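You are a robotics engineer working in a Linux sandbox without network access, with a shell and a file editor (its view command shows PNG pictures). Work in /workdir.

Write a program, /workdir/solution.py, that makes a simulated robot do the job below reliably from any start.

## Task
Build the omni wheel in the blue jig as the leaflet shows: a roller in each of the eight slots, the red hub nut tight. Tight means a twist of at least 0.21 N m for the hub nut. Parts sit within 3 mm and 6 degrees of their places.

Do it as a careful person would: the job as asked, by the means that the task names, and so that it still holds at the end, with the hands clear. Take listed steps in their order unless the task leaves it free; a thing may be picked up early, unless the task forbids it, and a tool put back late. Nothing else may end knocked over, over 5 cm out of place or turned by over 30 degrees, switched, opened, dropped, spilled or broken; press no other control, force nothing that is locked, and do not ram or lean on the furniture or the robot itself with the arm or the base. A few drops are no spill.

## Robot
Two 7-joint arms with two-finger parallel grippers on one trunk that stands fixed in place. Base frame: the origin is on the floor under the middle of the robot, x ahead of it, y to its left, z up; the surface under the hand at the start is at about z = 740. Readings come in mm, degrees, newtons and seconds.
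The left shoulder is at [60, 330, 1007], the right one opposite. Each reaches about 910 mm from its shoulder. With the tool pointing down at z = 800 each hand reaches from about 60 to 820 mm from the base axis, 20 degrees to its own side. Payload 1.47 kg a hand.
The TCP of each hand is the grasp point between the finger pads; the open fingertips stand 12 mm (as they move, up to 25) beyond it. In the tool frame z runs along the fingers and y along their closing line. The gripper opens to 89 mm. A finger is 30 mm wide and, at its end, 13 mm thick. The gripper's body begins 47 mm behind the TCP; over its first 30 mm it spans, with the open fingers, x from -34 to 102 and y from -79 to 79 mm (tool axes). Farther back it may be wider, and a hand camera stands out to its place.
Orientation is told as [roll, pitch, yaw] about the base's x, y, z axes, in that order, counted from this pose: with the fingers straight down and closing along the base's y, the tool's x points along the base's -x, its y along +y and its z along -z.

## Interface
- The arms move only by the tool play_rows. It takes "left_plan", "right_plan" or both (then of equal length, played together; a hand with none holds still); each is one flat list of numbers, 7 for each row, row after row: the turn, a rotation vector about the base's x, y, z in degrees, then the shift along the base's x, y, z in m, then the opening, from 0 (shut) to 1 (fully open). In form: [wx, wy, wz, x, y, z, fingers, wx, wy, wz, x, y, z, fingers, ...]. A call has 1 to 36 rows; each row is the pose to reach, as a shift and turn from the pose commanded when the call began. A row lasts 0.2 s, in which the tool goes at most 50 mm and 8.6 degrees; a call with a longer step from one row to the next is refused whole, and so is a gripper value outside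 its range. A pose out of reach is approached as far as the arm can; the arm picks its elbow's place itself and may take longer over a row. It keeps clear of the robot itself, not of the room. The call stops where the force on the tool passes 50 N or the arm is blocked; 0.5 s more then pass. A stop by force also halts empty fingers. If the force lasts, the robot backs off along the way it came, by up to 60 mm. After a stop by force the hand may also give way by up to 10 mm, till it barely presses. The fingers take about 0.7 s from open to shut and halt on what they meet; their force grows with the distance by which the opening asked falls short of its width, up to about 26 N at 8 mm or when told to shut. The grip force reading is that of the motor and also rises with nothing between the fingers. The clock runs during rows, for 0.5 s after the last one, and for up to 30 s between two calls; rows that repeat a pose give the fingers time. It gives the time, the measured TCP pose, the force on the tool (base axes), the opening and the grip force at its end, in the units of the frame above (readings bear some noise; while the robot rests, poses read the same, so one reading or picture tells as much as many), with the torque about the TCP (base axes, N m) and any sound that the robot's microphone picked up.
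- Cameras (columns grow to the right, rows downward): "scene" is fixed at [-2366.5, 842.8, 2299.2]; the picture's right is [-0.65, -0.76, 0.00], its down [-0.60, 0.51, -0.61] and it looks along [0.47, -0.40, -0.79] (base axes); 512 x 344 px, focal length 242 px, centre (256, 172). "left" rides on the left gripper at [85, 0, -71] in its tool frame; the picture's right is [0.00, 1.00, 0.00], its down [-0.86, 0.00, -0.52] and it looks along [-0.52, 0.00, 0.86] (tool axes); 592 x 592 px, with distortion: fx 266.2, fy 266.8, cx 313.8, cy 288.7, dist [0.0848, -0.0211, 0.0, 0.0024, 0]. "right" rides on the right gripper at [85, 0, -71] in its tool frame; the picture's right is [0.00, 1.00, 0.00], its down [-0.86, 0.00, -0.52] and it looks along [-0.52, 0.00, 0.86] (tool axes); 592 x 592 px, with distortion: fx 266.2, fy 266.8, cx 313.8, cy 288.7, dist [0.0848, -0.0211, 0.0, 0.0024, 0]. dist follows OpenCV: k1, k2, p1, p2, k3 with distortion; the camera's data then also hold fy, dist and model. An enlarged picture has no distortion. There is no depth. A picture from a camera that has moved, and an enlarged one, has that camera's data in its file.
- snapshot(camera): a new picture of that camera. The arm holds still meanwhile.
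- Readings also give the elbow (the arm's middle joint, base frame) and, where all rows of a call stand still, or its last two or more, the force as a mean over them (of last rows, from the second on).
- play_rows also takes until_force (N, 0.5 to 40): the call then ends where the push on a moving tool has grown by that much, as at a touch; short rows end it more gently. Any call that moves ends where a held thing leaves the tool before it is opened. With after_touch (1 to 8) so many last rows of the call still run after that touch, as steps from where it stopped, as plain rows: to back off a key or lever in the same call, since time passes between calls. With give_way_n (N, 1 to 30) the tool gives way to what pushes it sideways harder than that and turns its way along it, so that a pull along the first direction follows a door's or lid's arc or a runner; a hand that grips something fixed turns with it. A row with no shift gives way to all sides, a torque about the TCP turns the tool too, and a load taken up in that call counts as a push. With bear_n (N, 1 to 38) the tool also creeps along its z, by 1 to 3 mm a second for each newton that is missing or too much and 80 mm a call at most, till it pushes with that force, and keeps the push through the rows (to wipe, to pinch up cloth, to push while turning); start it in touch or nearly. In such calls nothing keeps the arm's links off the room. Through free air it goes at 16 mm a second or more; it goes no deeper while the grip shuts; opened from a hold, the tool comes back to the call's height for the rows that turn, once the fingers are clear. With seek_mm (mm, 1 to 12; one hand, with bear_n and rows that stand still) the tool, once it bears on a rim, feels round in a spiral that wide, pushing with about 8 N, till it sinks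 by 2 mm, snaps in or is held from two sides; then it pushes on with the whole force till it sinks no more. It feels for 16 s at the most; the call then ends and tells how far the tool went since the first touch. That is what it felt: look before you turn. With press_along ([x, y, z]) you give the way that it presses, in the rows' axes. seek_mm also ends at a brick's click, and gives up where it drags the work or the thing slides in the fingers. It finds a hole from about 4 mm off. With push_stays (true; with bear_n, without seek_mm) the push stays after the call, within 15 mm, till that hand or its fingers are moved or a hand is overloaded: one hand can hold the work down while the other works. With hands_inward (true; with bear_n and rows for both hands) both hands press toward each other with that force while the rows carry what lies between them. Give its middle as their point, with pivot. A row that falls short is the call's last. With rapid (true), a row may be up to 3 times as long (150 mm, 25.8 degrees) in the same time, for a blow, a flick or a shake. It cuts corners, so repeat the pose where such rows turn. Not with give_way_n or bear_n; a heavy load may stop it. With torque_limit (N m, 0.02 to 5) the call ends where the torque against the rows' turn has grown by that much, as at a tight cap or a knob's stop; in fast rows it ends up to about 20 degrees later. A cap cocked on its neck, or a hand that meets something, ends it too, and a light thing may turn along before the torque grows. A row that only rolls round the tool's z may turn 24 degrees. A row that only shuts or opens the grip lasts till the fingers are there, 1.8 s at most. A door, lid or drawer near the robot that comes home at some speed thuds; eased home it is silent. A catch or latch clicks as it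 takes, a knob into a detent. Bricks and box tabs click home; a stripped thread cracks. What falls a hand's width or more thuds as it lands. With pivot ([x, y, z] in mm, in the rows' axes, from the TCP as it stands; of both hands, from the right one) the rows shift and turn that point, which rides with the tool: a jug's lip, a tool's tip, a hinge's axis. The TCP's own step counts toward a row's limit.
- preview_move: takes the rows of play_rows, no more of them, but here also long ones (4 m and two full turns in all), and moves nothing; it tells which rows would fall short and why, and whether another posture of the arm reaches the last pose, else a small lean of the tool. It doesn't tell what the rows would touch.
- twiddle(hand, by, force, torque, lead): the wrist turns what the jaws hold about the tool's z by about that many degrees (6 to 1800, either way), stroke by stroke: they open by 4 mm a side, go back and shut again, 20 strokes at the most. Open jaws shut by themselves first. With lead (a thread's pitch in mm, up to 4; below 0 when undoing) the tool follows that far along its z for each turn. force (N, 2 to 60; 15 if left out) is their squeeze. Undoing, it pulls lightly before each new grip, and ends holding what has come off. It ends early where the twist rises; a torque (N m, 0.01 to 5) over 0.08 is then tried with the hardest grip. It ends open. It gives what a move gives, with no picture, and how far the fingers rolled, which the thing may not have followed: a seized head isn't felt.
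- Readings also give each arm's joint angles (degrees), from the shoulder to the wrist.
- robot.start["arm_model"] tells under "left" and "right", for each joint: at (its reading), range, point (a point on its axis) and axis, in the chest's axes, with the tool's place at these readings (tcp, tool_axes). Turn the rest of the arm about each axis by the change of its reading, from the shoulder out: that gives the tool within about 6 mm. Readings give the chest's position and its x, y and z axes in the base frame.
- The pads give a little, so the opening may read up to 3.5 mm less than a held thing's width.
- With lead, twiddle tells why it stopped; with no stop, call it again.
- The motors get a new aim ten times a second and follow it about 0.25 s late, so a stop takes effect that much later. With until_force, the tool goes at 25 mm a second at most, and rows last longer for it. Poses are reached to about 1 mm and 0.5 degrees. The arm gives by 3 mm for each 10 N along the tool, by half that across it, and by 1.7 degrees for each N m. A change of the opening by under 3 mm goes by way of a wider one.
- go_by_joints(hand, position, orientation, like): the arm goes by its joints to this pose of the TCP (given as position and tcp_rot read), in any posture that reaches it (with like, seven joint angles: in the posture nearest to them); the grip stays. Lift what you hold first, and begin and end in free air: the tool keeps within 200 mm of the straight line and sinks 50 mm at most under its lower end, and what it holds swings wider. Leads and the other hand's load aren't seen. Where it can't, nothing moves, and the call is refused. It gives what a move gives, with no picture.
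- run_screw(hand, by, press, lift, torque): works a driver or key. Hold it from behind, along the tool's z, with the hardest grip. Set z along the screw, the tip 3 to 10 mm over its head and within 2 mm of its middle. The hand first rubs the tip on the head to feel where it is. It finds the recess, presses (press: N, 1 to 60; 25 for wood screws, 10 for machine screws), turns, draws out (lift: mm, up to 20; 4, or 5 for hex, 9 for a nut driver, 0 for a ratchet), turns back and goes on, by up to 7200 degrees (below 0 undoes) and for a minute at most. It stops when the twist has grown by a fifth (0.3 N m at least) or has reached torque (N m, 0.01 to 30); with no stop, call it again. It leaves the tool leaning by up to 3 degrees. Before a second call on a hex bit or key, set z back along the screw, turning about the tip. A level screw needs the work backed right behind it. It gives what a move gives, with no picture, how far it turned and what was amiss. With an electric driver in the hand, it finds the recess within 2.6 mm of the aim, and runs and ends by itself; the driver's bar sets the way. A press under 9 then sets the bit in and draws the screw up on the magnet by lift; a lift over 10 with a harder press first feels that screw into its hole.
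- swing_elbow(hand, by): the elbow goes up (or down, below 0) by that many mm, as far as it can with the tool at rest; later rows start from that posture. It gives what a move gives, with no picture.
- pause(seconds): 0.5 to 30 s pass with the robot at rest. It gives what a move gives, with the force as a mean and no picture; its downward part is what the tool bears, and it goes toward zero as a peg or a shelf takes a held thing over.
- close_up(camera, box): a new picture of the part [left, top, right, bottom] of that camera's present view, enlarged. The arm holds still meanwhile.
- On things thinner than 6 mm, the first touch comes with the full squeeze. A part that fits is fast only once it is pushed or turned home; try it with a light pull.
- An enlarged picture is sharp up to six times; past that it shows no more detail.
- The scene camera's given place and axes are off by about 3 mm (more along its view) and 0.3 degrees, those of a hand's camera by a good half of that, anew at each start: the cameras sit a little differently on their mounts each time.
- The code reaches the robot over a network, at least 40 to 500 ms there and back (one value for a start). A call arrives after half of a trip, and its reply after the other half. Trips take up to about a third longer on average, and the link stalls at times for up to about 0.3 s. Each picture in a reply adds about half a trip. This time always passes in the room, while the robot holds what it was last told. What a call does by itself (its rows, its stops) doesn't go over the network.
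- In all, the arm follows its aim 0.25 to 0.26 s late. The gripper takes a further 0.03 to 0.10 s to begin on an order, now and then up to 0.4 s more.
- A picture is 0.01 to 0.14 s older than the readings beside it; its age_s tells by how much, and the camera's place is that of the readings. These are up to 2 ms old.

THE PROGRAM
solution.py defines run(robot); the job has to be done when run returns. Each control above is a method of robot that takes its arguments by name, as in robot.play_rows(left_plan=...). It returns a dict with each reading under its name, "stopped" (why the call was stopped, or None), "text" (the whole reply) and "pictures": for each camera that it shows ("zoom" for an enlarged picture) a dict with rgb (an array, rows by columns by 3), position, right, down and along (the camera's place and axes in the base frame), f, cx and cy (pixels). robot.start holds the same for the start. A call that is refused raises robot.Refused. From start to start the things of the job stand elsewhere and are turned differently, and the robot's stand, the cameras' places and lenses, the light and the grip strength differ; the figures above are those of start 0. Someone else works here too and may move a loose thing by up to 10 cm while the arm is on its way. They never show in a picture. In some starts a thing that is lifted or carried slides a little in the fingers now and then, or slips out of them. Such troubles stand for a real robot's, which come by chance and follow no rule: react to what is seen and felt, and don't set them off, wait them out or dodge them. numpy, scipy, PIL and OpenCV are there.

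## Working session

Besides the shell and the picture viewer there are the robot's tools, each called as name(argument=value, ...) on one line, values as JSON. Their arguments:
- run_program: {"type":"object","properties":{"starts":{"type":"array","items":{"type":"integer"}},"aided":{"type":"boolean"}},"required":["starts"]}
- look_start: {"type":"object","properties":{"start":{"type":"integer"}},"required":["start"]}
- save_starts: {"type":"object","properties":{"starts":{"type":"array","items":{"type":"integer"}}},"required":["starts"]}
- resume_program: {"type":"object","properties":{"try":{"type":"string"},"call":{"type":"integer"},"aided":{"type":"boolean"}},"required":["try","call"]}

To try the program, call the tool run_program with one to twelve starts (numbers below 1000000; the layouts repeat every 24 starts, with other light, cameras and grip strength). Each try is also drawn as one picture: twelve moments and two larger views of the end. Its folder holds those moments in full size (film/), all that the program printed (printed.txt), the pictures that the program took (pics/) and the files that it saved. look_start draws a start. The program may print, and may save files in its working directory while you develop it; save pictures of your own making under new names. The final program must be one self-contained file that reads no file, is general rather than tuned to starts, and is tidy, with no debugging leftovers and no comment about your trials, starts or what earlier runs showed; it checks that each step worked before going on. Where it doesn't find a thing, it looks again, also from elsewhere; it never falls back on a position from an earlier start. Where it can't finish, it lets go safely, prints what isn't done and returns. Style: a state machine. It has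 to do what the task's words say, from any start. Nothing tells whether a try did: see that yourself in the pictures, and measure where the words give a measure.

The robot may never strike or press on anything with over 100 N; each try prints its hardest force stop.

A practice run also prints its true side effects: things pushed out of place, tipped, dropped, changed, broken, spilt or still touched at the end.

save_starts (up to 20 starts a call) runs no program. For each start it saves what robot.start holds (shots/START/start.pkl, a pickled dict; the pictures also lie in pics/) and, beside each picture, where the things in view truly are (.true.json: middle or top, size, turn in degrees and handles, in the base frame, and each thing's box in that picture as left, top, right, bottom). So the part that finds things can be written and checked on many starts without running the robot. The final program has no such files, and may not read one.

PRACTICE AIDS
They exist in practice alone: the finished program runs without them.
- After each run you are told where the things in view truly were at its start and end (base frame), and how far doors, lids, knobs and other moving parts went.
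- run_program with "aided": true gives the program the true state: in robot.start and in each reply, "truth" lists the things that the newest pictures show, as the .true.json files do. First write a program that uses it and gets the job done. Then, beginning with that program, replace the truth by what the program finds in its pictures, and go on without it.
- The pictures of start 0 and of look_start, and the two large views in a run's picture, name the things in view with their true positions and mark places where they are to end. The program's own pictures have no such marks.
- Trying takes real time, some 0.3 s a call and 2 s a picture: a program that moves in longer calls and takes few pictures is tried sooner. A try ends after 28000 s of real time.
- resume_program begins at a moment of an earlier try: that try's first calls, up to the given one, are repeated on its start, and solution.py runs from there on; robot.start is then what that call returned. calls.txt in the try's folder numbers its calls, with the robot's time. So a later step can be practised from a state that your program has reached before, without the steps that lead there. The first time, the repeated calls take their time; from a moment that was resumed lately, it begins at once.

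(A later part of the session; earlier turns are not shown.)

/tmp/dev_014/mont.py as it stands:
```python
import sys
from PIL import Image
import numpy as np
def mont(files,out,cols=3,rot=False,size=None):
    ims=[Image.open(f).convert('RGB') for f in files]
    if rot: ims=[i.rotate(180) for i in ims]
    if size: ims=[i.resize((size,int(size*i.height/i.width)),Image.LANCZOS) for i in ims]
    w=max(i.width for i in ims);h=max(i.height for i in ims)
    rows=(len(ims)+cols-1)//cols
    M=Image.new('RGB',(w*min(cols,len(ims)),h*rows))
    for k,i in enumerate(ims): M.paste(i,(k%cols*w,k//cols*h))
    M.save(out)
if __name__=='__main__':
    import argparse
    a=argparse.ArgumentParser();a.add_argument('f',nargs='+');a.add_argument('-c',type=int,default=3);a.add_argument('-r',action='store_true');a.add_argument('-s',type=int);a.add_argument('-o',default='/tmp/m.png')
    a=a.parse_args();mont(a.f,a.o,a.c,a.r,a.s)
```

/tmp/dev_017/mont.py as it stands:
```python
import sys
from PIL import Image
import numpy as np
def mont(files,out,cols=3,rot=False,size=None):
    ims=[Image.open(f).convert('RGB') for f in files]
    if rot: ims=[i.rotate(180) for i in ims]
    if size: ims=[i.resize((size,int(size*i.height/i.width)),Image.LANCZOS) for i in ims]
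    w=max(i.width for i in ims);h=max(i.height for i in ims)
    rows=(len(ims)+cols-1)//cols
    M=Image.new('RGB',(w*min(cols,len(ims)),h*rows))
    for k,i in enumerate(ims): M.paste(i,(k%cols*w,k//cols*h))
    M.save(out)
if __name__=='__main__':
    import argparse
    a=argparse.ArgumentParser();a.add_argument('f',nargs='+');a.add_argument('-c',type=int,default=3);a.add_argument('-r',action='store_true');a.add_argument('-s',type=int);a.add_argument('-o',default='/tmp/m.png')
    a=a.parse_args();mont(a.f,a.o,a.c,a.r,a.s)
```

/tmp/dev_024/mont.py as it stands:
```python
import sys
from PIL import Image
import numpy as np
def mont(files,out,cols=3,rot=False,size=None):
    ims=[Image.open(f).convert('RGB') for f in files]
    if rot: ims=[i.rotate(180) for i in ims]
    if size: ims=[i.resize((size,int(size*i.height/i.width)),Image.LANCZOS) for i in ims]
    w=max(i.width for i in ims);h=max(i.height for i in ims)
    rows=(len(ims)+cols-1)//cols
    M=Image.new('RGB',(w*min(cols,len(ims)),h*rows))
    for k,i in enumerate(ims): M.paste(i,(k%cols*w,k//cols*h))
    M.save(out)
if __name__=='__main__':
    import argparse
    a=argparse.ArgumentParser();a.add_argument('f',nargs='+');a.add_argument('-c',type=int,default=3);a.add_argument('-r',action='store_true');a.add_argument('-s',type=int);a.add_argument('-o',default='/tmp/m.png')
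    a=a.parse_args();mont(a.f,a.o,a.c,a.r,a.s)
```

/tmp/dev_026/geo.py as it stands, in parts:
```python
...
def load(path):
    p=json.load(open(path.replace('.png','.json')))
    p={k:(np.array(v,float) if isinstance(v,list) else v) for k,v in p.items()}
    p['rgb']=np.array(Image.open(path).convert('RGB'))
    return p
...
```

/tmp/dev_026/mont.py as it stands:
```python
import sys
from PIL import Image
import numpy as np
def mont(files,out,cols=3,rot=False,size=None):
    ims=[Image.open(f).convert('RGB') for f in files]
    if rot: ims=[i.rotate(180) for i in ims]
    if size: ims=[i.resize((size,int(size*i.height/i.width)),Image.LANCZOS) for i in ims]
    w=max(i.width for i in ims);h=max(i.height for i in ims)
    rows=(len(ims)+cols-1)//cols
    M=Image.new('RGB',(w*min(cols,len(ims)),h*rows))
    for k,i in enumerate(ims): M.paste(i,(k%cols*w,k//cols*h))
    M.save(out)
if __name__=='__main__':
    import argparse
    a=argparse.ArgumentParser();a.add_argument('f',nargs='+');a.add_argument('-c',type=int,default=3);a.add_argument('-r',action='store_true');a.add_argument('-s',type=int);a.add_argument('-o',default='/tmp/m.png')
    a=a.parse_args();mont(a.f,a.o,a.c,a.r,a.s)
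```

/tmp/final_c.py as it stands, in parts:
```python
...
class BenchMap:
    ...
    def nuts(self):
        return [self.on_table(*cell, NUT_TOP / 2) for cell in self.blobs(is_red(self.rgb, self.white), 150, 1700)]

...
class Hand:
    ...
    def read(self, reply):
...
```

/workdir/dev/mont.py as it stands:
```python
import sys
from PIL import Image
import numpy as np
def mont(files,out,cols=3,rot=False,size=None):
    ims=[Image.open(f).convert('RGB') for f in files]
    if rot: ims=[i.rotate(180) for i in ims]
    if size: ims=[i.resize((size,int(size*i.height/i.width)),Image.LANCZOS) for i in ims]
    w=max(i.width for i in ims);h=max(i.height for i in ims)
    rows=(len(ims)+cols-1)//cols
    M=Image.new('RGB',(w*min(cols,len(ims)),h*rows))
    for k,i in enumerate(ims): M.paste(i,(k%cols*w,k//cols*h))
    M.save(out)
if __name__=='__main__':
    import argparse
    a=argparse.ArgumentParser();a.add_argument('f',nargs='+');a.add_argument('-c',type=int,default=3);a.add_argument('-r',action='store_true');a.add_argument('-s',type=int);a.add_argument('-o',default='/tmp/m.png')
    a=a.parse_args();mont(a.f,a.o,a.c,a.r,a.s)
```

```bash
cd /workdir; sed -n '1560,2107p' solution.py
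```

```text
                    for taking in roller_stances(hand, source, lean, most_roll, margin):
                        start = hand.wound(roller_grasp(source, roller_hold(lean), taking))
                        for slot, setting, end in ends:
                            cost = (hand.effort(start) + abs(end[5] - start[5]) / 6 - hand.side * -source[1] / 10
                                    + 6 * (abs(taking[1]) + abs(setting[1])))
                            options.append((cost, cls(hand, source, slot, lean, taking, setting)))
            if options:
                return min(options, key=lambda option: option[0])[1]
        return None


# ---------------------------------------------------------------- the job

State = enum.Enum("State", "SURVEY CALIBRATE INSPECT SEARCH TIDY TAKE_LOWER SET_LOWER TAKE_ROLLER SET_ROLLER "
                           "TAKE_UPPER SET_UPPER TAKE_NUT START_NUT TIGHTEN LOOSEN CHECK_NUT RECOVER LEAVE END")


class Job:
    """The state machine. Each state is a method that returns the next state."""
    MOST_VISITS = {State.SURVEY: 15, State.RECOVER: 18, State.TIDY: 16, State.TIGHTEN: 8}
    VANTAGES = [pose(540, 170, 1080, 0, -10, 10), pose(610, 40, 1020, 0, 0, -10), pose(610, 380, 1020, 0, 0, 30),
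                pose(660, 200, 980, 0, -5, 90), pose(560, 100, 980, 0, 0, 150)]
    THREAD_PITCH, TWIST, TEST_TWIST = 1.75, 0.32, 0.26

    def __init__(self, robot):
        self.robot, self.room = robot, Room()
        self.hands = [Hand(robot, name, self.room) for name in ("left", "right")]
        self.bench = Bench(self.room)
        self.hand = self.hands[0]
        self.transfer = self.lost_at = None
        self.inspected = self.tight = False
        self.failed_searches = 0

    def run(self):
        state, visits = State.SURVEY, collections.Counter()
        while state is not State.END:
            visits[state] += 1
            if visits[state] > self.MOST_VISITS.get(state, 40):
                state = State.LEAVE
            try:
                self.bench.chart_tops()
                state = getattr(self, state.name.lower())()
            except (Trouble, self.robot.Refused) as trouble:
                print(f"{state.name}: {trouble}")
                state = State.END if state is State.LEAVE else State.RECOVER
        undone = self.undone()
        print("Not done: " + ", ".join(undone) if undone else "The wheel is built and its nut is tight.")

    def undone(self):
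        bench = self.bench
        steps = [("the lower plate", bench.wheel is not None),
                 (f"{8 - len(bench.filled)} of the rollers", len(bench.filled) == 8),
                 ("the upper plate", bench.cover is not None), ("the hub nut", bench.nut is not None),
                 ("tightening the nut", self.tight)]
        return [name for name, done in steps if not done]

    def next_step(self):
        bench, shape = self.bench, self.bench.needed()
        if any(hand.jig is None for hand in self.hands):
            return State.CALIBRATE
        if shape is not ROLLER and bench.lacks(shape):
            return State.SEARCH
        if shape in bench.loose and not bench.lies_ready(shape):
            return State.TIDY
        if bench.wheel is not None and not self.inspected:
            return State.INSPECT
        if bench.lacks(shape) and not (self.failed_searches and bench.rollers):
            return State.SEARCH
        return {LOWER: State.TAKE_LOWER, ROLLER: State.TAKE_ROLLER, UPPER: State.TAKE_UPPER, NUT: State.TAKE_NUT,
                None: State.LEAVE if self.tight else State.TIGHTEN}[shape]

    def use(self, hand):
        """Clears the bench for one hand."""
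        for other in self.hands:
            if other is not hand:
                other.park()
        hand.settle()
        self.hand = hand
        return hand

    def nearest_hand(self, place):
        return max(self.hands, key=lambda hand: hand.slack(pose(*place[:2], TABLE + 80)) + 8 * (hand is self.hand))

    # ---- looking round

    def look_down_on(self, place, distance):
        """Brings a camera over a place. Returns its hand; None if the place is out of reach."""
        hand = self.use(self.nearest_hand(place))
        hand.opening = Hand.OPEN
        viewpoint = hand.best_viewpoint(place, distance)
        if viewpoint is None:
            return None
        hand.travel(viewpoint)
        return hand

    def look_round(self):
        """Yields wide views of the bench from one place after another, each with its hand."""
        if self.lost_at is not None and self.look_down_on(self.lost_at, 270.0):
            yield self.hand, self.hand.snapshot()
        for vantage, hand in itertools.product(self.VANTAGES[1:] + self.VANTAGES[:1], self.hands):
            self.use(hand).opening = Hand.OPEN
            hand.travel(vantage * [1, hand.side, 1, 1, 1, hand.side])
            yield hand, hand.snapshot()

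    def survey(self):
        """Takes stock from above. The hand that is farther across goes first, out of the other one's way."""
        bench = self.bench
        for hand in sorted(self.hands, key=lambda hand: hand.side * hand.pose[1]):
            vantage = self.VANTAGES[0] * [1, hand.side, 1, 1, 1, hand.side]
            hand.opening = Hand.OPEN
            if hand.pose[2] < TABLE + 220:
                hand.settle()
                hand.travel(vantage)
            else:
                hand.take_posture(vantage)
        views = [hand.snapshot() for hand in self.hands]
        leaflet = find_leaflet([BenchMap(view, 1.0) for view in views])
        self.room.leaflet = self.room.leaflet if leaflet is None else leaflet
        bench.forget()
        self.inspected = False
        for hand, view in zip(self.hands, views):
            bench.scan(hand, view)
        more = self.look_round()
        while bench.lacks(JIG):
            sight = next(more, None)
            if sight is None:
                raise Trouble("the jig is not found")
            bench.scan(*sight)
        return self.next_step()

    def calibrate(self):
        """Each hand looks at the jig from several sides, to learn how its camera is mounted."""
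        jig = self.bench.jig
        hand = self.use(min((hand for hand in self.hands if hand.jig is None), key=lambda h: h.slack(raised(jig, 80))))
        top = raised(jig, JIG_TOP)
        options = hand.viewpoints(top, 175.0) or hand.viewpoints(top, 260.0)
        sightings = []
        for k in np.linspace(0, len(options) - 1, 4).astype(int) if options else ():
            hand.travel(options[k])
            view = hand.look(top, 36.0)
            found, quality = identify(view, JIG, jig, 9.0, LOOSE)
            if quality > Bench.SURE[JIG]:
                sightings.append((view, found))
        if len(sightings) < 3:
            raise Trouble(f"the {hand.name} camera does not make out the jig")
        found, mount, quality = fit_mount(sightings, JIG, jig, [5, 5, 0.05, 0, 0, 3])
        if quality < 0.6:
            raise Trouble(f"the {hand.name} camera's views of the jig disagree")
        hand.jig, hand.mount, self.bench.jig = found, mount, found
        return self.next_step()

    def measure_wheel(self, view, spread=FLAT):
        """Fits the lower plate in the jig, where it has some play."""
        bench, rollers = self.bench, self.bench.seated_rollers()
        guess = np.r_[bench.wheel[:2], TABLE + JIG_TOP - FOOT, 0, 0, bench.wheel[5]]
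        guess = search(view, LOWER, turned(guess, np.arange(-4.5, 4.6, 1.5)), grid_of(2.0, 1.0), rollers)
        found, quality = fit(view, LOWER, guess, spread, rollers)
        if quality < 0.4 or abs(found[2] - guess[2]) > 3.0 or tilt_of(found) > 3.0:
            raise Trouble("the lower plate is not seen seated in the jig")
        bench.wheel = found

    def roller_seated(self, view, slot):
        seat = wheel_seat(self.bench.wheel, slot)
        found, quality = roller_near(view, seat, self.bench.around(seat))
        return quality > 0.4 and np.all(np.abs(to_local(seat, found[:3])[:2]) < [2.0, 2.6])

    def measure_cover(self, view):
        """Whether the upper plate lies on the lower one, slot over slot."""
        bench, target = self.bench, raised(self.bench.wheel, LOWER_TOP)
        rollers = bench.seated_rollers()
        guess = search(view, UPPER, turned(target, np.arange(-4.5, 4.6, 1.5)), grid_of(2.0, 1.0), rollers)
        found, quality = fit(view, UPPER, guess, FREE, rollers)
        if quality < 0.45 or abs(found[2] - target[2]) > 1.8 or tilt_of(found) > 1.4:
            return False
        bench.wheel[:2], bench.cover = found[:2], found
        return True

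    def inspect(self):
        """Looks at what is built so far."""
        bench, top = self.bench, raised(self.bench.wheel, LOWER_TOP)
        if not self.look_down_on(top, 170.0):
            raise Trouble("no camera can be brought over the wheel")
        view = self.hand.look(top, 62.0)
        if bench.cover is None:
            self.measure_wheel(view)
            bench.filled = {slot for slot in range(8) if self.roller_seated(view, slot)}
        elif not self.measure_cover(view) and bench.nut is None:
            bench.cover = None
            raise Trouble("the upper plate has left its place")
        self.inspected = True
        return self.next_step()

    def examine(self, shape, place):
        """Looks from nearby whether a part lies, in whatever way, near a place."""
        place, reach = pose(*place[:2], TABLE + 20), 15 + 1.1 * shape.radius
        if not self.look_down_on(place, 140 + 2 * shape.radius):
            return
        self.bench.scan(self.hand, self.hand.snapshot())
        if self.bench.lacks(shape):
            self.bench.make_out(self.hand.look(place, reach + shape.radius), shape, place, reach)

    def search(self):
        """Looks for the next part from one place after another, and closely at all that might be it."""
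        bench, shape, examined = self.bench, self.bench.needed(), []
        likely = [p for p in (self.lost_at, bench.jig) if p is not None]
        for hand, view in self.look_round():
            bench.scan(hand, view)
            places = bench.suspects(view, shape)[:5]
            for place in likely + places if shape in (LOWER, UPPER) else places + likely:
                if bench.lacks(shape) and all(apart(place, other) > 0.8 * shape.radius for other in examined):
                    examined.append(place)
                    self.examine(shape, place)
            if not bench.lacks(shape):
                return self.next_step()
        bench.misses.clear()
        return self.start_over(f"the {shape.name} is not found")

    def start_over(self, reason):
        """Takes stock again when a part cannot be had, but not for ever."""
        print(reason.capitalize() + ".")
        self.failed_searches += 1
        return State.SURVEY if self.failed_searches < 4 else State.LEAVE

    # ---- plates and nut

    def pick(self, shape, grasp):
        """Picks up a loose part, after a last look from just above it."""
        bench, part, hand = self.bench, self.bench.loose[shape], self.use(grasp.hand)
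        flat, top = shape is not ROLLER and lies_flat(part), [0, 0, shape.top]
        hand.opening = grasp.opening
        hand.travel(raised(grasp.pose, HOVER))
        bench.misses.append((shape, part))
        view = hand.look(to_base(part, top), shape.radius + 12)
        others = [thing for thing in bench.around(part) if thing[1] is not part]
        if flat:
            found, quality = identify(view, shape, part, 7.0, FLAT, others)
        else:
            found, quality = fit(view, shape, part, FREE, others, (2.5, 1.6, 1.0, 0.6))
            found = at_rest(shape, found, view.eye)
        if quality < Bench.SURE[shape] - 0.1 * (not flat) or abs(tilt_of(found) - tilt_of(part)) > 90:
            raise Trouble(f"the {shape.name} is not where it was")
        goal = grasp.pose + pose(*to_base(found, top) - to_base(part, top))
        hand.take(Load(shape, compose(inverse(goal), found), grasp.width), goal, 16.0 if shape is UPPER else 28.0)
        bench.misses.pop()
        hand.rise(15.0)
        bench.lift(shape)

    def put_down(self):
        """Sets the load on bare table, as upright as can be and where it is easy to take again."""
        hand, shape = self.hand, self.hand.load.shape
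        takers = [h for h in self.hands if h.slack(raised(self.bench.jig, 110)) > 0] or self.hands
        level = np.clip(hand.load.level_pitch(), *PITCHES[[0, -1]])
        slack = 20 if abs(level - hand.load.level_pitch()) < 30 else 110
        spots = sorted(self.bench.free_spots(max(shape.radius + 6, 42.0), hand.pose),
                       key=lambda spot: max(h.slack(raised(spot, 110)) for h in takers) < slack)
        pitches = (level, 0.85 * level, level / 2, 0.0, level + 12, level - 12)
        goals = (resting_pose(hand, spot, pitch) for pitch in pitches for spot in spots)
        goal = next((goal for goal in goals if goal is not None), None)
        if goal is None:
            raise Trouble(f"there is no room to set down the {shape.name}")
        hand.travel(raised(goal, 30.0))
        hand.feel(raised(goal, -8.0), 2.5, 3.0)
        place = pose(*compose(hand.pose, hand.load.hold)[:2], TABLE)
        hand.release(6.0)
        hand.rise(HOVER)
        return place

    def tidy(self):
        """Moves the next part to where it stands upright and within easy reach."""
        shape = self.bench.needed()
        part = self.bench.loose[shape]
        small = shape in (ROLLER, NUT)
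        grasp = plan_small_grasp(self.hands, shape, part) if small else plan_grasp(self.hands, shape, part, LEANS)
        if grasp is None:
            self.bench.misses.append((shape, part))
            return self.start_over(f"the {shape.name} lies where the fingers cannot take it")
        self.pick(shape, grasp)
        self.hand.measure_load()
        self.lost_at = self.put_down()
        self.examine(shape, self.lost_at)
        return self.next_step()

    def fetch(self, shape, target, leans):
        """Picks up a part with a hand that can bring it to a target. Returns whether there was one."""
        grasp = plan_grasp(self.hands, shape, self.bench.loose[shape], leans, target)
        if grasp is not None:
            self.pick(shape, grasp)
        return grasp is not None

    def lower_onto(self, target, turns, hover, entry, seeking):
        """Brings the load down on a target, turned by one of the turns. Returns how far above it that ended.

        The load is measured at the hover height; from the entry height on it may meet something.
        """
        hand = self.hand

        def goal():
            best = handiest(hand, [compose(p, inverse(hand.load.hold)) for p in turned(target, turns)])
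            if best is None:
                raise Trouble(f"the {hand.name} hand cannot bring the {hand.load.shape.name} to its place")
            return best

        hand.travel(raised(goal(), hover))
        hand.measure_load()
        end = goal()
        if apart(hand.aim, end) + abs(wrap(hand.aim[5] - end[5])) > 4:
            hand.travel(raised(end, hover))
        hand.move(raised(end, entry + 5), 12.0)
        hand.feel(raised(end, -2.5), 4.0, 2.0)
        if seeking and hand.pose[2] > end[2] + 2.0 and hand.holds():
            hand.seek(6.0)
        if end[2] + 1.5 < hand.pose[2] < end[2] + entry - 2.5 and hand.holds():
            hand.feel(raised(hand.aim, end[2] - 2.5 - hand.aim[2]), 8.0, 2.0)
        if not hand.holds():
            raise Trouble(f"the {hand.load.shape.name} has left the fingers")
        return hand.pose[2] - end[2]

    def take_lower(self):
        return State.SET_LOWER if self.fetch(LOWER, raised(self.bench.jig, JIG_TOP - FOOT), LEANS) else State.TIDY

    def set_lower(self):
        """The square foot under the plate cannot be seen, so both ways that it may stand are tried."""
        hand = self.hand
        target = raised(hand.jig, JIG_TOP - FOOT)
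        turns = np.arange(0.0, 360.0, 90.0)
        if not any(self.lower_onto(target, turns + 45.0 * k, 35.0, FOOT, seeking=k > 5) < 3.0 for k in range(8)):
            raise Trouble("the lower plate's foot does not enter the jig")
        self.bench.wheel = compose(hand.pose, hand.load.hold)
        hand.release(8.0)
        hand.rise(55.0)
        try:
            self.measure_wheel(hand.look(raised(self.bench.wheel, LOWER_TOP), 60.0), FREE)
        except Trouble:
            self.bench.wheel = None
            raise
        self.inspected = True
        return self.next_step()

    # ---- rollers

    def plan_transfer(self):
        """A roller's way to an empty slot; where one hand cannot go all the way, the other takes over."""
        bench = self.bench
        sources = [bench.loose[ROLLER]] if ROLLER in bench.loose else bench.rollers
        empty = [slot for slot in range(8) if slot not in bench.filled]
        hands = sorted(self.hands, key=lambda hand: -min(hand.slack(raised(p, 30)) for p in sources))
        for hand in hands:
            transfer = Transfer.plan(hand, sources, empty, bench.wheel)
            if transfer:
                return transfer
        refillable = [slot for slot in bench.filled if Transfer.plan(hands[0], sources, [slot], bench.wheel)]
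        return Transfer.plan(hands[1], [wheel_seat(bench.wheel, slot) for slot in refillable], empty, bench.wheel)

    def take_roller(self):
        bench = self.bench
        transfer = self.transfer = self.plan_transfer()
        if transfer is None:
            if ROLLER not in bench.loose:
                bench.loose[ROLLER] = bench.rollers.pop()
            return State.TIDY
        hand, source = self.use(transfer.hand), transfer.source
        hand.opening = ROLLER.grip_width + 9
        hand.travel(raised(roller_grasp(source, transfer.hold, transfer.taking), HOVER))
        bench.misses.append((ROLLER, source))
        view = hand.look(source, 30.0)
        found, quality = roller_near(view, source, bench.around(source), 8.0)
        if quality < 0.45:
            raise Trouble("the roller is not where it was")
        if source is bench.loose.get(ROLLER):
            bench.lift(ROLLER)
        bench.rollers = [p for p in bench.rollers if p is not source]
        bench.filled = {slot for slot in bench.filled if apart(wheel_seat(bench.wheel, slot), source) > 1}
        grasp = roller_grasp(found, transfer.hold, transfer.taking)
        hand.take(Load(ROLLER, transfer.hold, ROLLER.grip_width), grasp, 14.0)
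        bench.misses.pop()
        hand.load.hold *= [1, 0, 1, 0, 0, 0]
        hand.move(raised(hand.aim, 18.0), 8.0)
        return State.SET_ROLLER

    def set_roller(self):
        bench, transfer, hand = self.bench, self.transfer, self.hand

        def seat():
            return wheel_seat(bench.wheel, transfer.slot)

        def goal():
            return roller_grasp(seat(), hand.load.hold, transfer.setting)

        for _ in range(3):
            hand.travel(raised(goal(), 26.0))
            picture = hand.close_up(seat(), 55.0)
            hand.measure_load(picture)
            self.measure_wheel(hand.view_of(picture))
            hand.move(raised(goal(), 18.0), 8.0)
            hand.feel(raised(goal(), -0.7), 4.0, 2.0)
            if hand.pose[2] - goal()[2] < 1.8:
                break
        else:
            raise Trouble("the roller does not go down into its slot")
        if abs(to_local(goal(), hand.pose[:3])[0]) > 1.3:
            hand.rebase()
            hand.feel(raised(goal(), -0.7), 4.0, 2.0)
        hand.release(2.5)
        hand.rise(HOVER)
        bench.filled.add(transfer.slot)
        view = hand.look(seat(), 50.0)
        self.measure_wheel(view)
        if not self.roller_seated(view, transfer.slot):
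            bench.filled.remove(transfer.slot)
            raise Trouble("the roller is not seen seated in its slot")
        self.inspected = len(bench.filled) < 8
        return self.next_step()

    # ---- closing the wheel

    def take_upper(self):
        return State.SET_UPPER if self.fetch(UPPER, raised(self.bench.wheel, LOWER_TOP), LEANS) else State.TIDY

    def set_upper(self):
        hand, target = self.hand, raised(self.bench.wheel, LOWER_TOP)
        turns, entry = np.arange(0.0, 360.0, 45.0), STUD_TOP - LOWER_TOP
        if not any(self.lower_onto(target, turns, entry + 9, entry, seeking=k > 1) < 1.8 for k in range(4)):
            raise Trouble("the upper plate does not go down on the rollers")
        hand.release(4.0)
        hand.rise(55.0)
        if not self.measure_cover(hand.look(raised(target, UPPER_TOP), 60.0)):
            raise Trouble("the upper plate is not seen lying on the lower one")
        return self.next_step()

    def take_nut(self):
        return State.START_NUT if self.fetch(NUT, raised(self.bench.wheel, STUD_TOP), [0.0]) else State.TIDY

    def start_nut(self):
        hand, target = self.hand, raised(self.bench.wheel, STUD_TOP - 2.3)
        turns = np.arange(0.0, 360.0, 10.0)
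        if not any(self.lower_onto(target, turns, 12.0, 3.0, seeking=False) < 1.4 for _ in range(4)):
            raise Trouble("the hub nut does not go onto the stud")
        self.bench.nut = compose(hand.pose, hand.load.hold)
        self.turn_nut(360.0, self.THREAD_PITCH, self.TWIST)
        return State.TIGHTEN

    def turn_nut(self, angle, lead, twist):
        """Turns the nut, down for angles above 0. Returns whether it met that twist."""
        hand = self.hand
        hand.load = None
        hand.read(self.robot.twiddle(hand=hand.name, by=angle, lead=lead, torque=twist))
        hand.rebase()
        hand.opening = NUT.grip_width + 16
        return "torque" in (hand.reply["stopped"] or "")

    def measure_nut(self):
        """Finds the nut on the stud. Returns the gap between it and the hub."""
        bench = self.bench
        view = self.hand.look(raised(bench.nut, NUT_TOP), 30.0)
        seated = pose(*bench.wheel[:2], bench.wheel[2] + LOWER_TOP + HUB_TOP)
        shifts = lattice([-1, 0, 1], [-1, 0, 1], np.arange(-1.0, 15.0, 0.7))
        guess = search(view, NUT, turned(seated, np.arange(0.0, 30.0, 5.0)), shifts)
        found, quality = fit(view, NUT, guess, [0.6, 0.6, 2.0, 1.0, 1.0, 5.0])
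        if quality < 0.4:
            bench.nut = None
            raise Trouble("the hub nut is not seen on the stud")
        bench.nut = found
        return found[2] - seated[2]

    def reach_for_nut(self):
        """Puts the open fingers round the nut, with the wrist in the middle of its turn. Returns the gap."""
        nut = self.bench.nut
        hand = self.use(self.nearest_hand(nut))
        hand.opening = NUT.grip_width + 16
        yaw = hand.bearing(nut) + 180 * hand.side
        if apart(hand.pose, nut) > 10:
            hand.travel(raised(upright_grasp(NUT, nut * [1, 1, 1, 0, 0, 1], yaw, 0.0), 20.0))
        gap = self.measure_nut()
        nut = self.bench.nut * [1, 1, 1, 0, 0, 1]
        grasp = hand.wound(upright_grasp(NUT, nut, yaw + wrap(nut[5] - yaw, NUT.period), 0.0))
        hand.follow(np.array([hand.aim, np.r_[grasp[:2], max(grasp[2], hand.aim[2]), grasp[3:]], grasp]))
        return gap

    def tighten(self):
        """Runs the nut down two turns at a time, until it meets the twist or must have reached the hub."""
        gaps = []
        for _ in range(9):
            gaps.append(self.reach_for_nut())
            if len(gaps) > 2 and gaps[-3] - gaps[-1] < 1.0 and gaps[-1] > 2.0:
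                print("The hub nut does not go down its thread.")
                return State.LOOSEN
            if self.turn_nut(720.0, self.THREAD_PITCH, self.TWIST) or gaps[-1] < 1.7 * self.THREAD_PITCH:
                return State.CHECK_NUT
        raise Trouble("the hub nut does not come down to the hub")

    def check_nut(self):
        """The nut must lie on the hub and stand a test twist."""
        if self.reach_for_nut() > 2.0:
            print("The hub nut binds before it reaches the hub.")
            return State.LOOSEN
        hand = self.hand
        hand.set_opening(0.0)
        past_a_lobe = hand.aim - pose(yaw=1.4 * NUT.period)
        stopped = hand.play(np.linspace(hand.aim, past_a_lobe, 36)[1:], torque_limit=self.TEST_TWIST)
        self.tight = "torque" in (stopped or "")
        hand.set_opening(NUT.grip_width + 16)
        hand.rise(40.0 if self.tight else 1.0)
        return self.next_step()

    def loosen(self):
        """Takes the nut off again, for a new start."""
        for _ in range(5):
            self.reach_for_nut()
            self.turn_nut(-720.0, -self.THREAD_PITCH, 2 * self.TWIST)
            hand = self.hand
            if hand.width < NUT.grip_width + 2:
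                hand.opening = 0.0
                hold = pose(z=-finger_length(NUT.grip_width) - NUT.grip_height)
                hand.load, self.bench.nut = Load(NUT, hold, NUT.grip_width), None
                hand.rise(12.0)
                raise Trouble("the hub nut had to be taken off again")
        raise Trouble("the hub nut does not come off")

    # ---- after trouble, and at the end

    def recover(self):
        """Frees the hands, setting down what they hold, and takes stock."""
        hand = self.hand
        hand.read(self.robot.pause(seconds=1.0))
        hand.rebase()
        self.lost_at = pose(*to_base(hand.pose, [0, 0, -40])[:2], TABLE)
        if hand.grips_something():
            hand.rise(max(0.0, hand.lift_needed(hand.aim)))
            self.lost_at = self.put_down()
        else:
            hand.load = None
            if hand.opening < hand.width - 3:
                hand.set_opening(hand.width + 6)
            hand.rise(max(0.0, hand.lift_needed(hand.aim)))
        return State.SURVEY

    def leave(self):
        """Takes both hands clear; what one still holds is first lowered until it rests."""
        if self.hand.grips_something():
            self.hand.feel(raised(self.hand.aim, TABLE - 5 - self.hand.load.underside(self.hand.aim)), 2.5, 3.0)
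            self.hand.release(6.0)
        for hand in sorted(self.hands, key=lambda hand: hand is self.hand):
            hand.park()
        return State.END


def run(robot):
    Job(robot).run()
```

```bash
cd /workdir; cat runs/036_start101/pics/289_zoom.json; echo; cat > /tmp/pickpics.py <<'EOF'
import sys, glob, json, numpy as np, re
sys.path.insert(0,'/workdir/dev')
from mont import mont
run=sys.argv[1]
JIG={97:-100,98:0,99:-150,100:0,101:-50,102:-50,103:-100,104:-50,105:50,106:-150,107:-150,108:0}
covers=[];nuts=[]
for s,y in JIG.items():
    fs=sorted(glob.glob(f'/workdir/runs/{run}_start{s}/pics/*_zoom.png'))
    nuts.append(fs[-1])
    best=None
    for f in fs:
        j=json.load(open(f[:-4]+'.json'))
        j=j.get('camera',j) if isinstance(j.get('camera',None),dict) else j
        d=np.array([680,y,792.])-np.array(j['position'])
        z=d@np.array(j['along']); u=d@np.array(j['right'])/z*j['f']; v=d@np.array(j['down'])/z*j['f']
        half=j['cx']/j['f']*z
        if z>0 and np.hypot(u,v)/j['f']*z<12 and half>50: best=f
    covers.append(best)
print([c[-28:] for c in covers])
mont(covers,'/tmp/covers.png',4,False,380)
mont(nuts,'/tmp/nuts.png',6,False,250)
EOF
python /tmp/pickpics.py 036
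```

```text
{"position": [739.1, 11.5, 902.8], "right": [0.7285, -0.6851, -0.0], "down": [-0.5855, -0.6225, 0.5193], "along": [-0.3557, -0.3783, -0.8546], "f": 1139.8, "cx": 297.6, "cy": -0.4, "age_s": 0.021}
['36_start97/pics/085_zoom.png', '36_start98/pics/208_zoom.png', '36_start99/pics/059_zoom.png', '6_start100/pics/203_zoom.png', '6_start101/pics/244_zoom.png', '6_start102/pics/062_zoom.png', '6_start103/pics/200_zoom.png', '6_start104/pics/196_zoom.png', '6_start105/pics/211_zoom.png', '6_start106/pics/200_zoom.png', '6_start107/pics/065_zoom.png', '6_start108/pics/196_zoom.png']
```

```bash
cd /workdir; python - <<'EOF'
s=open('/tmp/pickpics.py').read()
s=s.replace("half=j['cx']/j['f']*z","W,H=Image.open(f).size; u+=j['cx']-W/2; v+=j['cy']-H/2; half=W/2/j['f']*z")
s=s.replace("import sys,","from PIL import Image\nimport sys,").replace("<12 and half>50","<15 and half>45")
open('/tmp/pickpics.py','w').write(s)
EOF
python /tmp/pickpics.py 036
```

```text
['36_start97/pics/221_zoom.png', '36_start98/pics/208_zoom.png', '36_start99/pics/198_zoom.png', '6_start100/pics/203_zoom.png', '6_start101/pics/244_zoom.png', '6_start102/pics/204_zoom.png', '6_start103/pics/200_zoom.png', '6_start104/pics/196_zoom.png', '6_start105/pics/211_zoom.png', '6_start106/pics/200_zoom.png', '6_start107/pics/202_zoom.png', '6_start108/pics/196_zoom.png']
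```

View /tmp/covers.png

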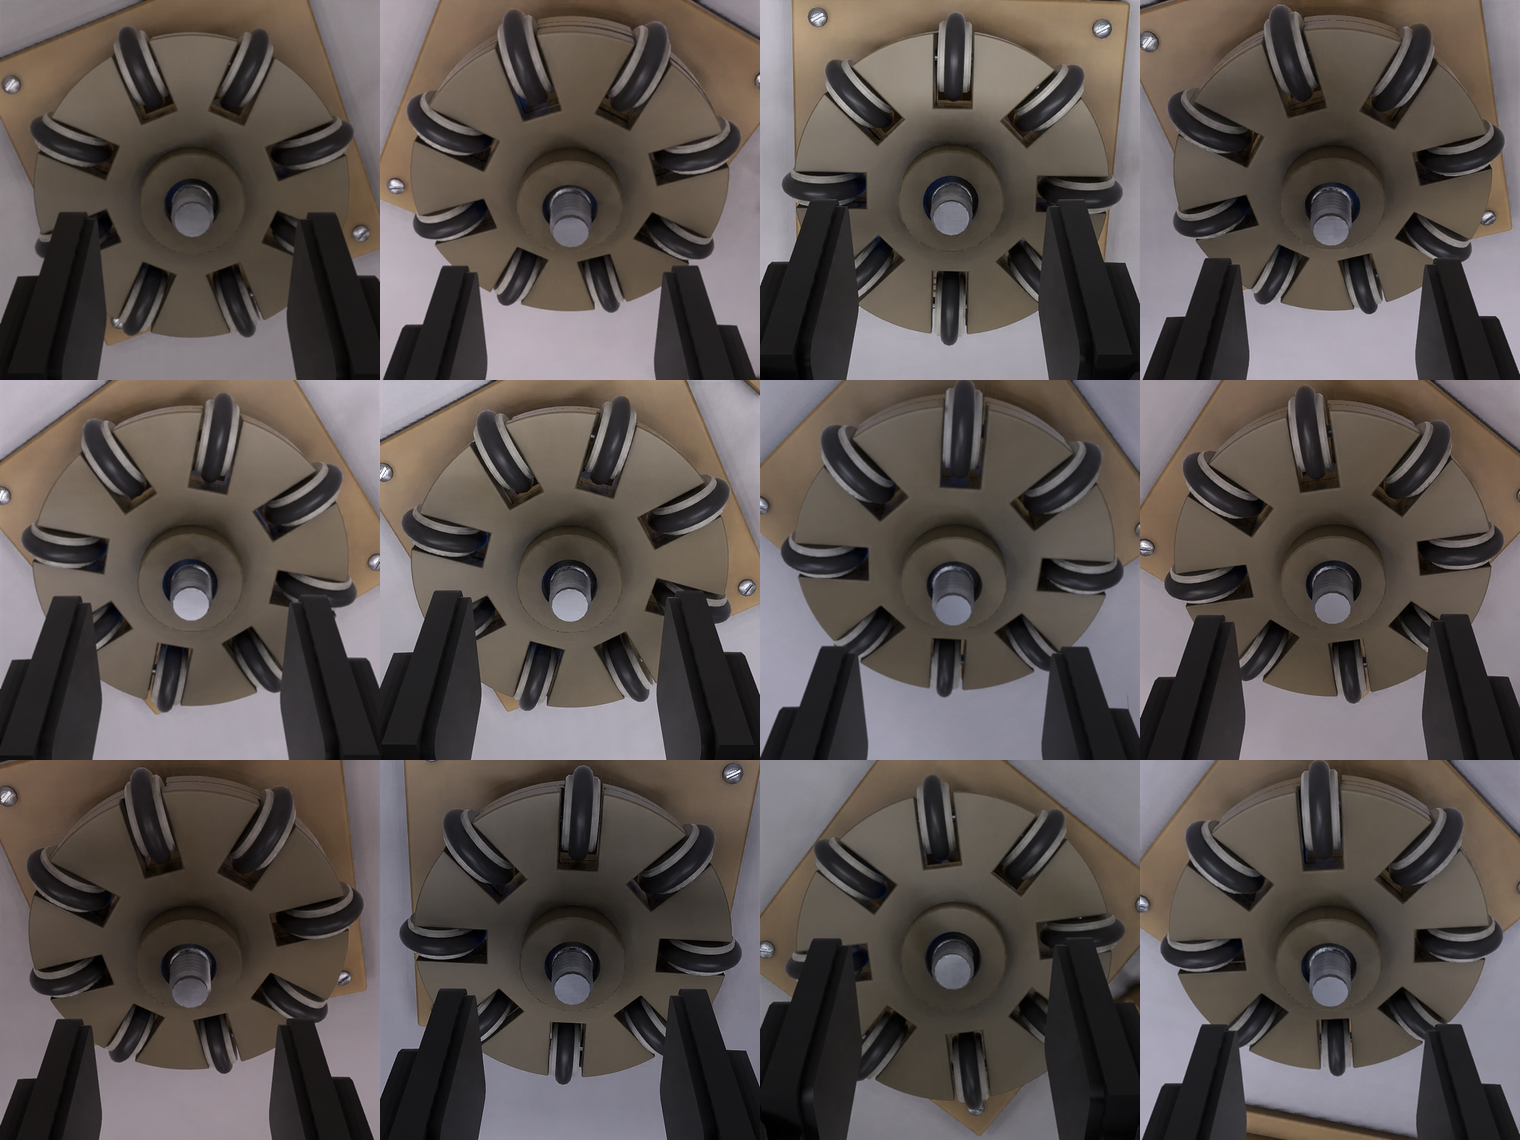

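View /tmp/nuts.png

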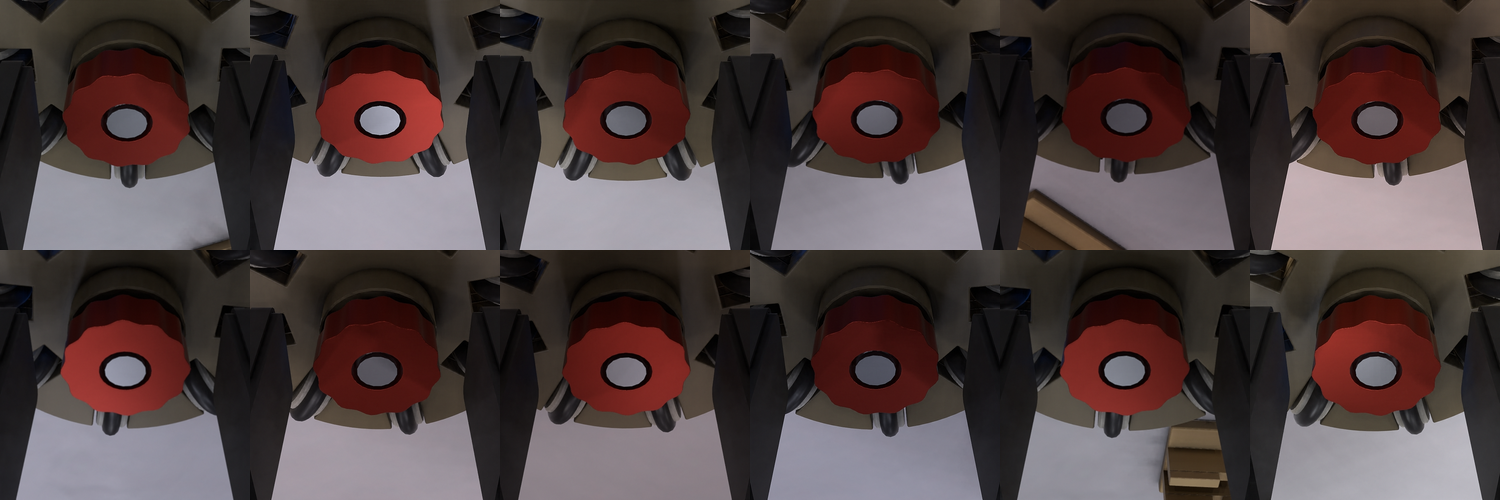

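View /workdir/runs/036_start101/film.png

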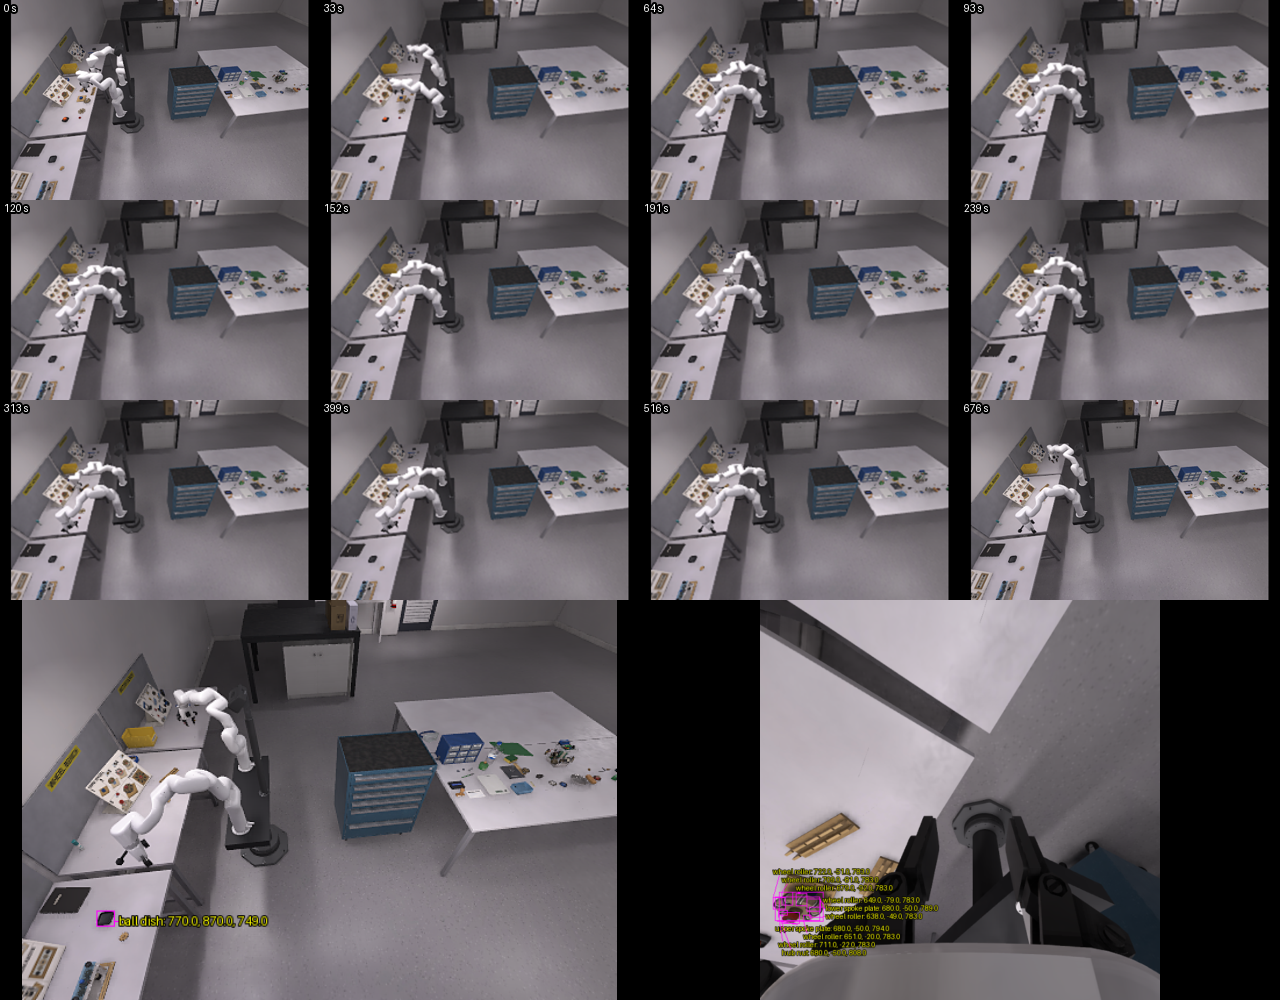

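```bash
cd /workdir; md5sum solution.py runs/036_start*/solution.py | cut -c1-32 | sort | uniq -c; grep -n "#" solution.py | grep -v -- "----"; grep -n -i -E "start[0-9 ]*[0-9]|trial|truth|debug|earlier run" solution.py; grep -n "pause" runs/036_start101/calls.txt runs/036_start97/calls.txt; grep -c twiddle runs/036_start*/calls.txt
```

```text
     13 c2bf85d3d57ad09f2f84a1fe3105fa01
runs/036_start101/calls.txt:132:132 249.3 s pause
runs/036_start97/calls.txt:33:33 82.3 s pause
runs/036_start100/calls.txt:4
runs/036_start101/calls.txt:4
runs/036_start102/calls.txt:4
runs/036_start103/calls.txt:4
runs/036_start104/calls.txt:4
runs/036_start105/calls.txt:4
runs/036_start106/calls.txt:4
runs/036_start107/calls.txt:4
runs/036_start108/calls.txt:4
runs/036_start97/calls.txt:4
runs/036_start98/calls.txt:4
runs/036_start99/calls.txt:4
```

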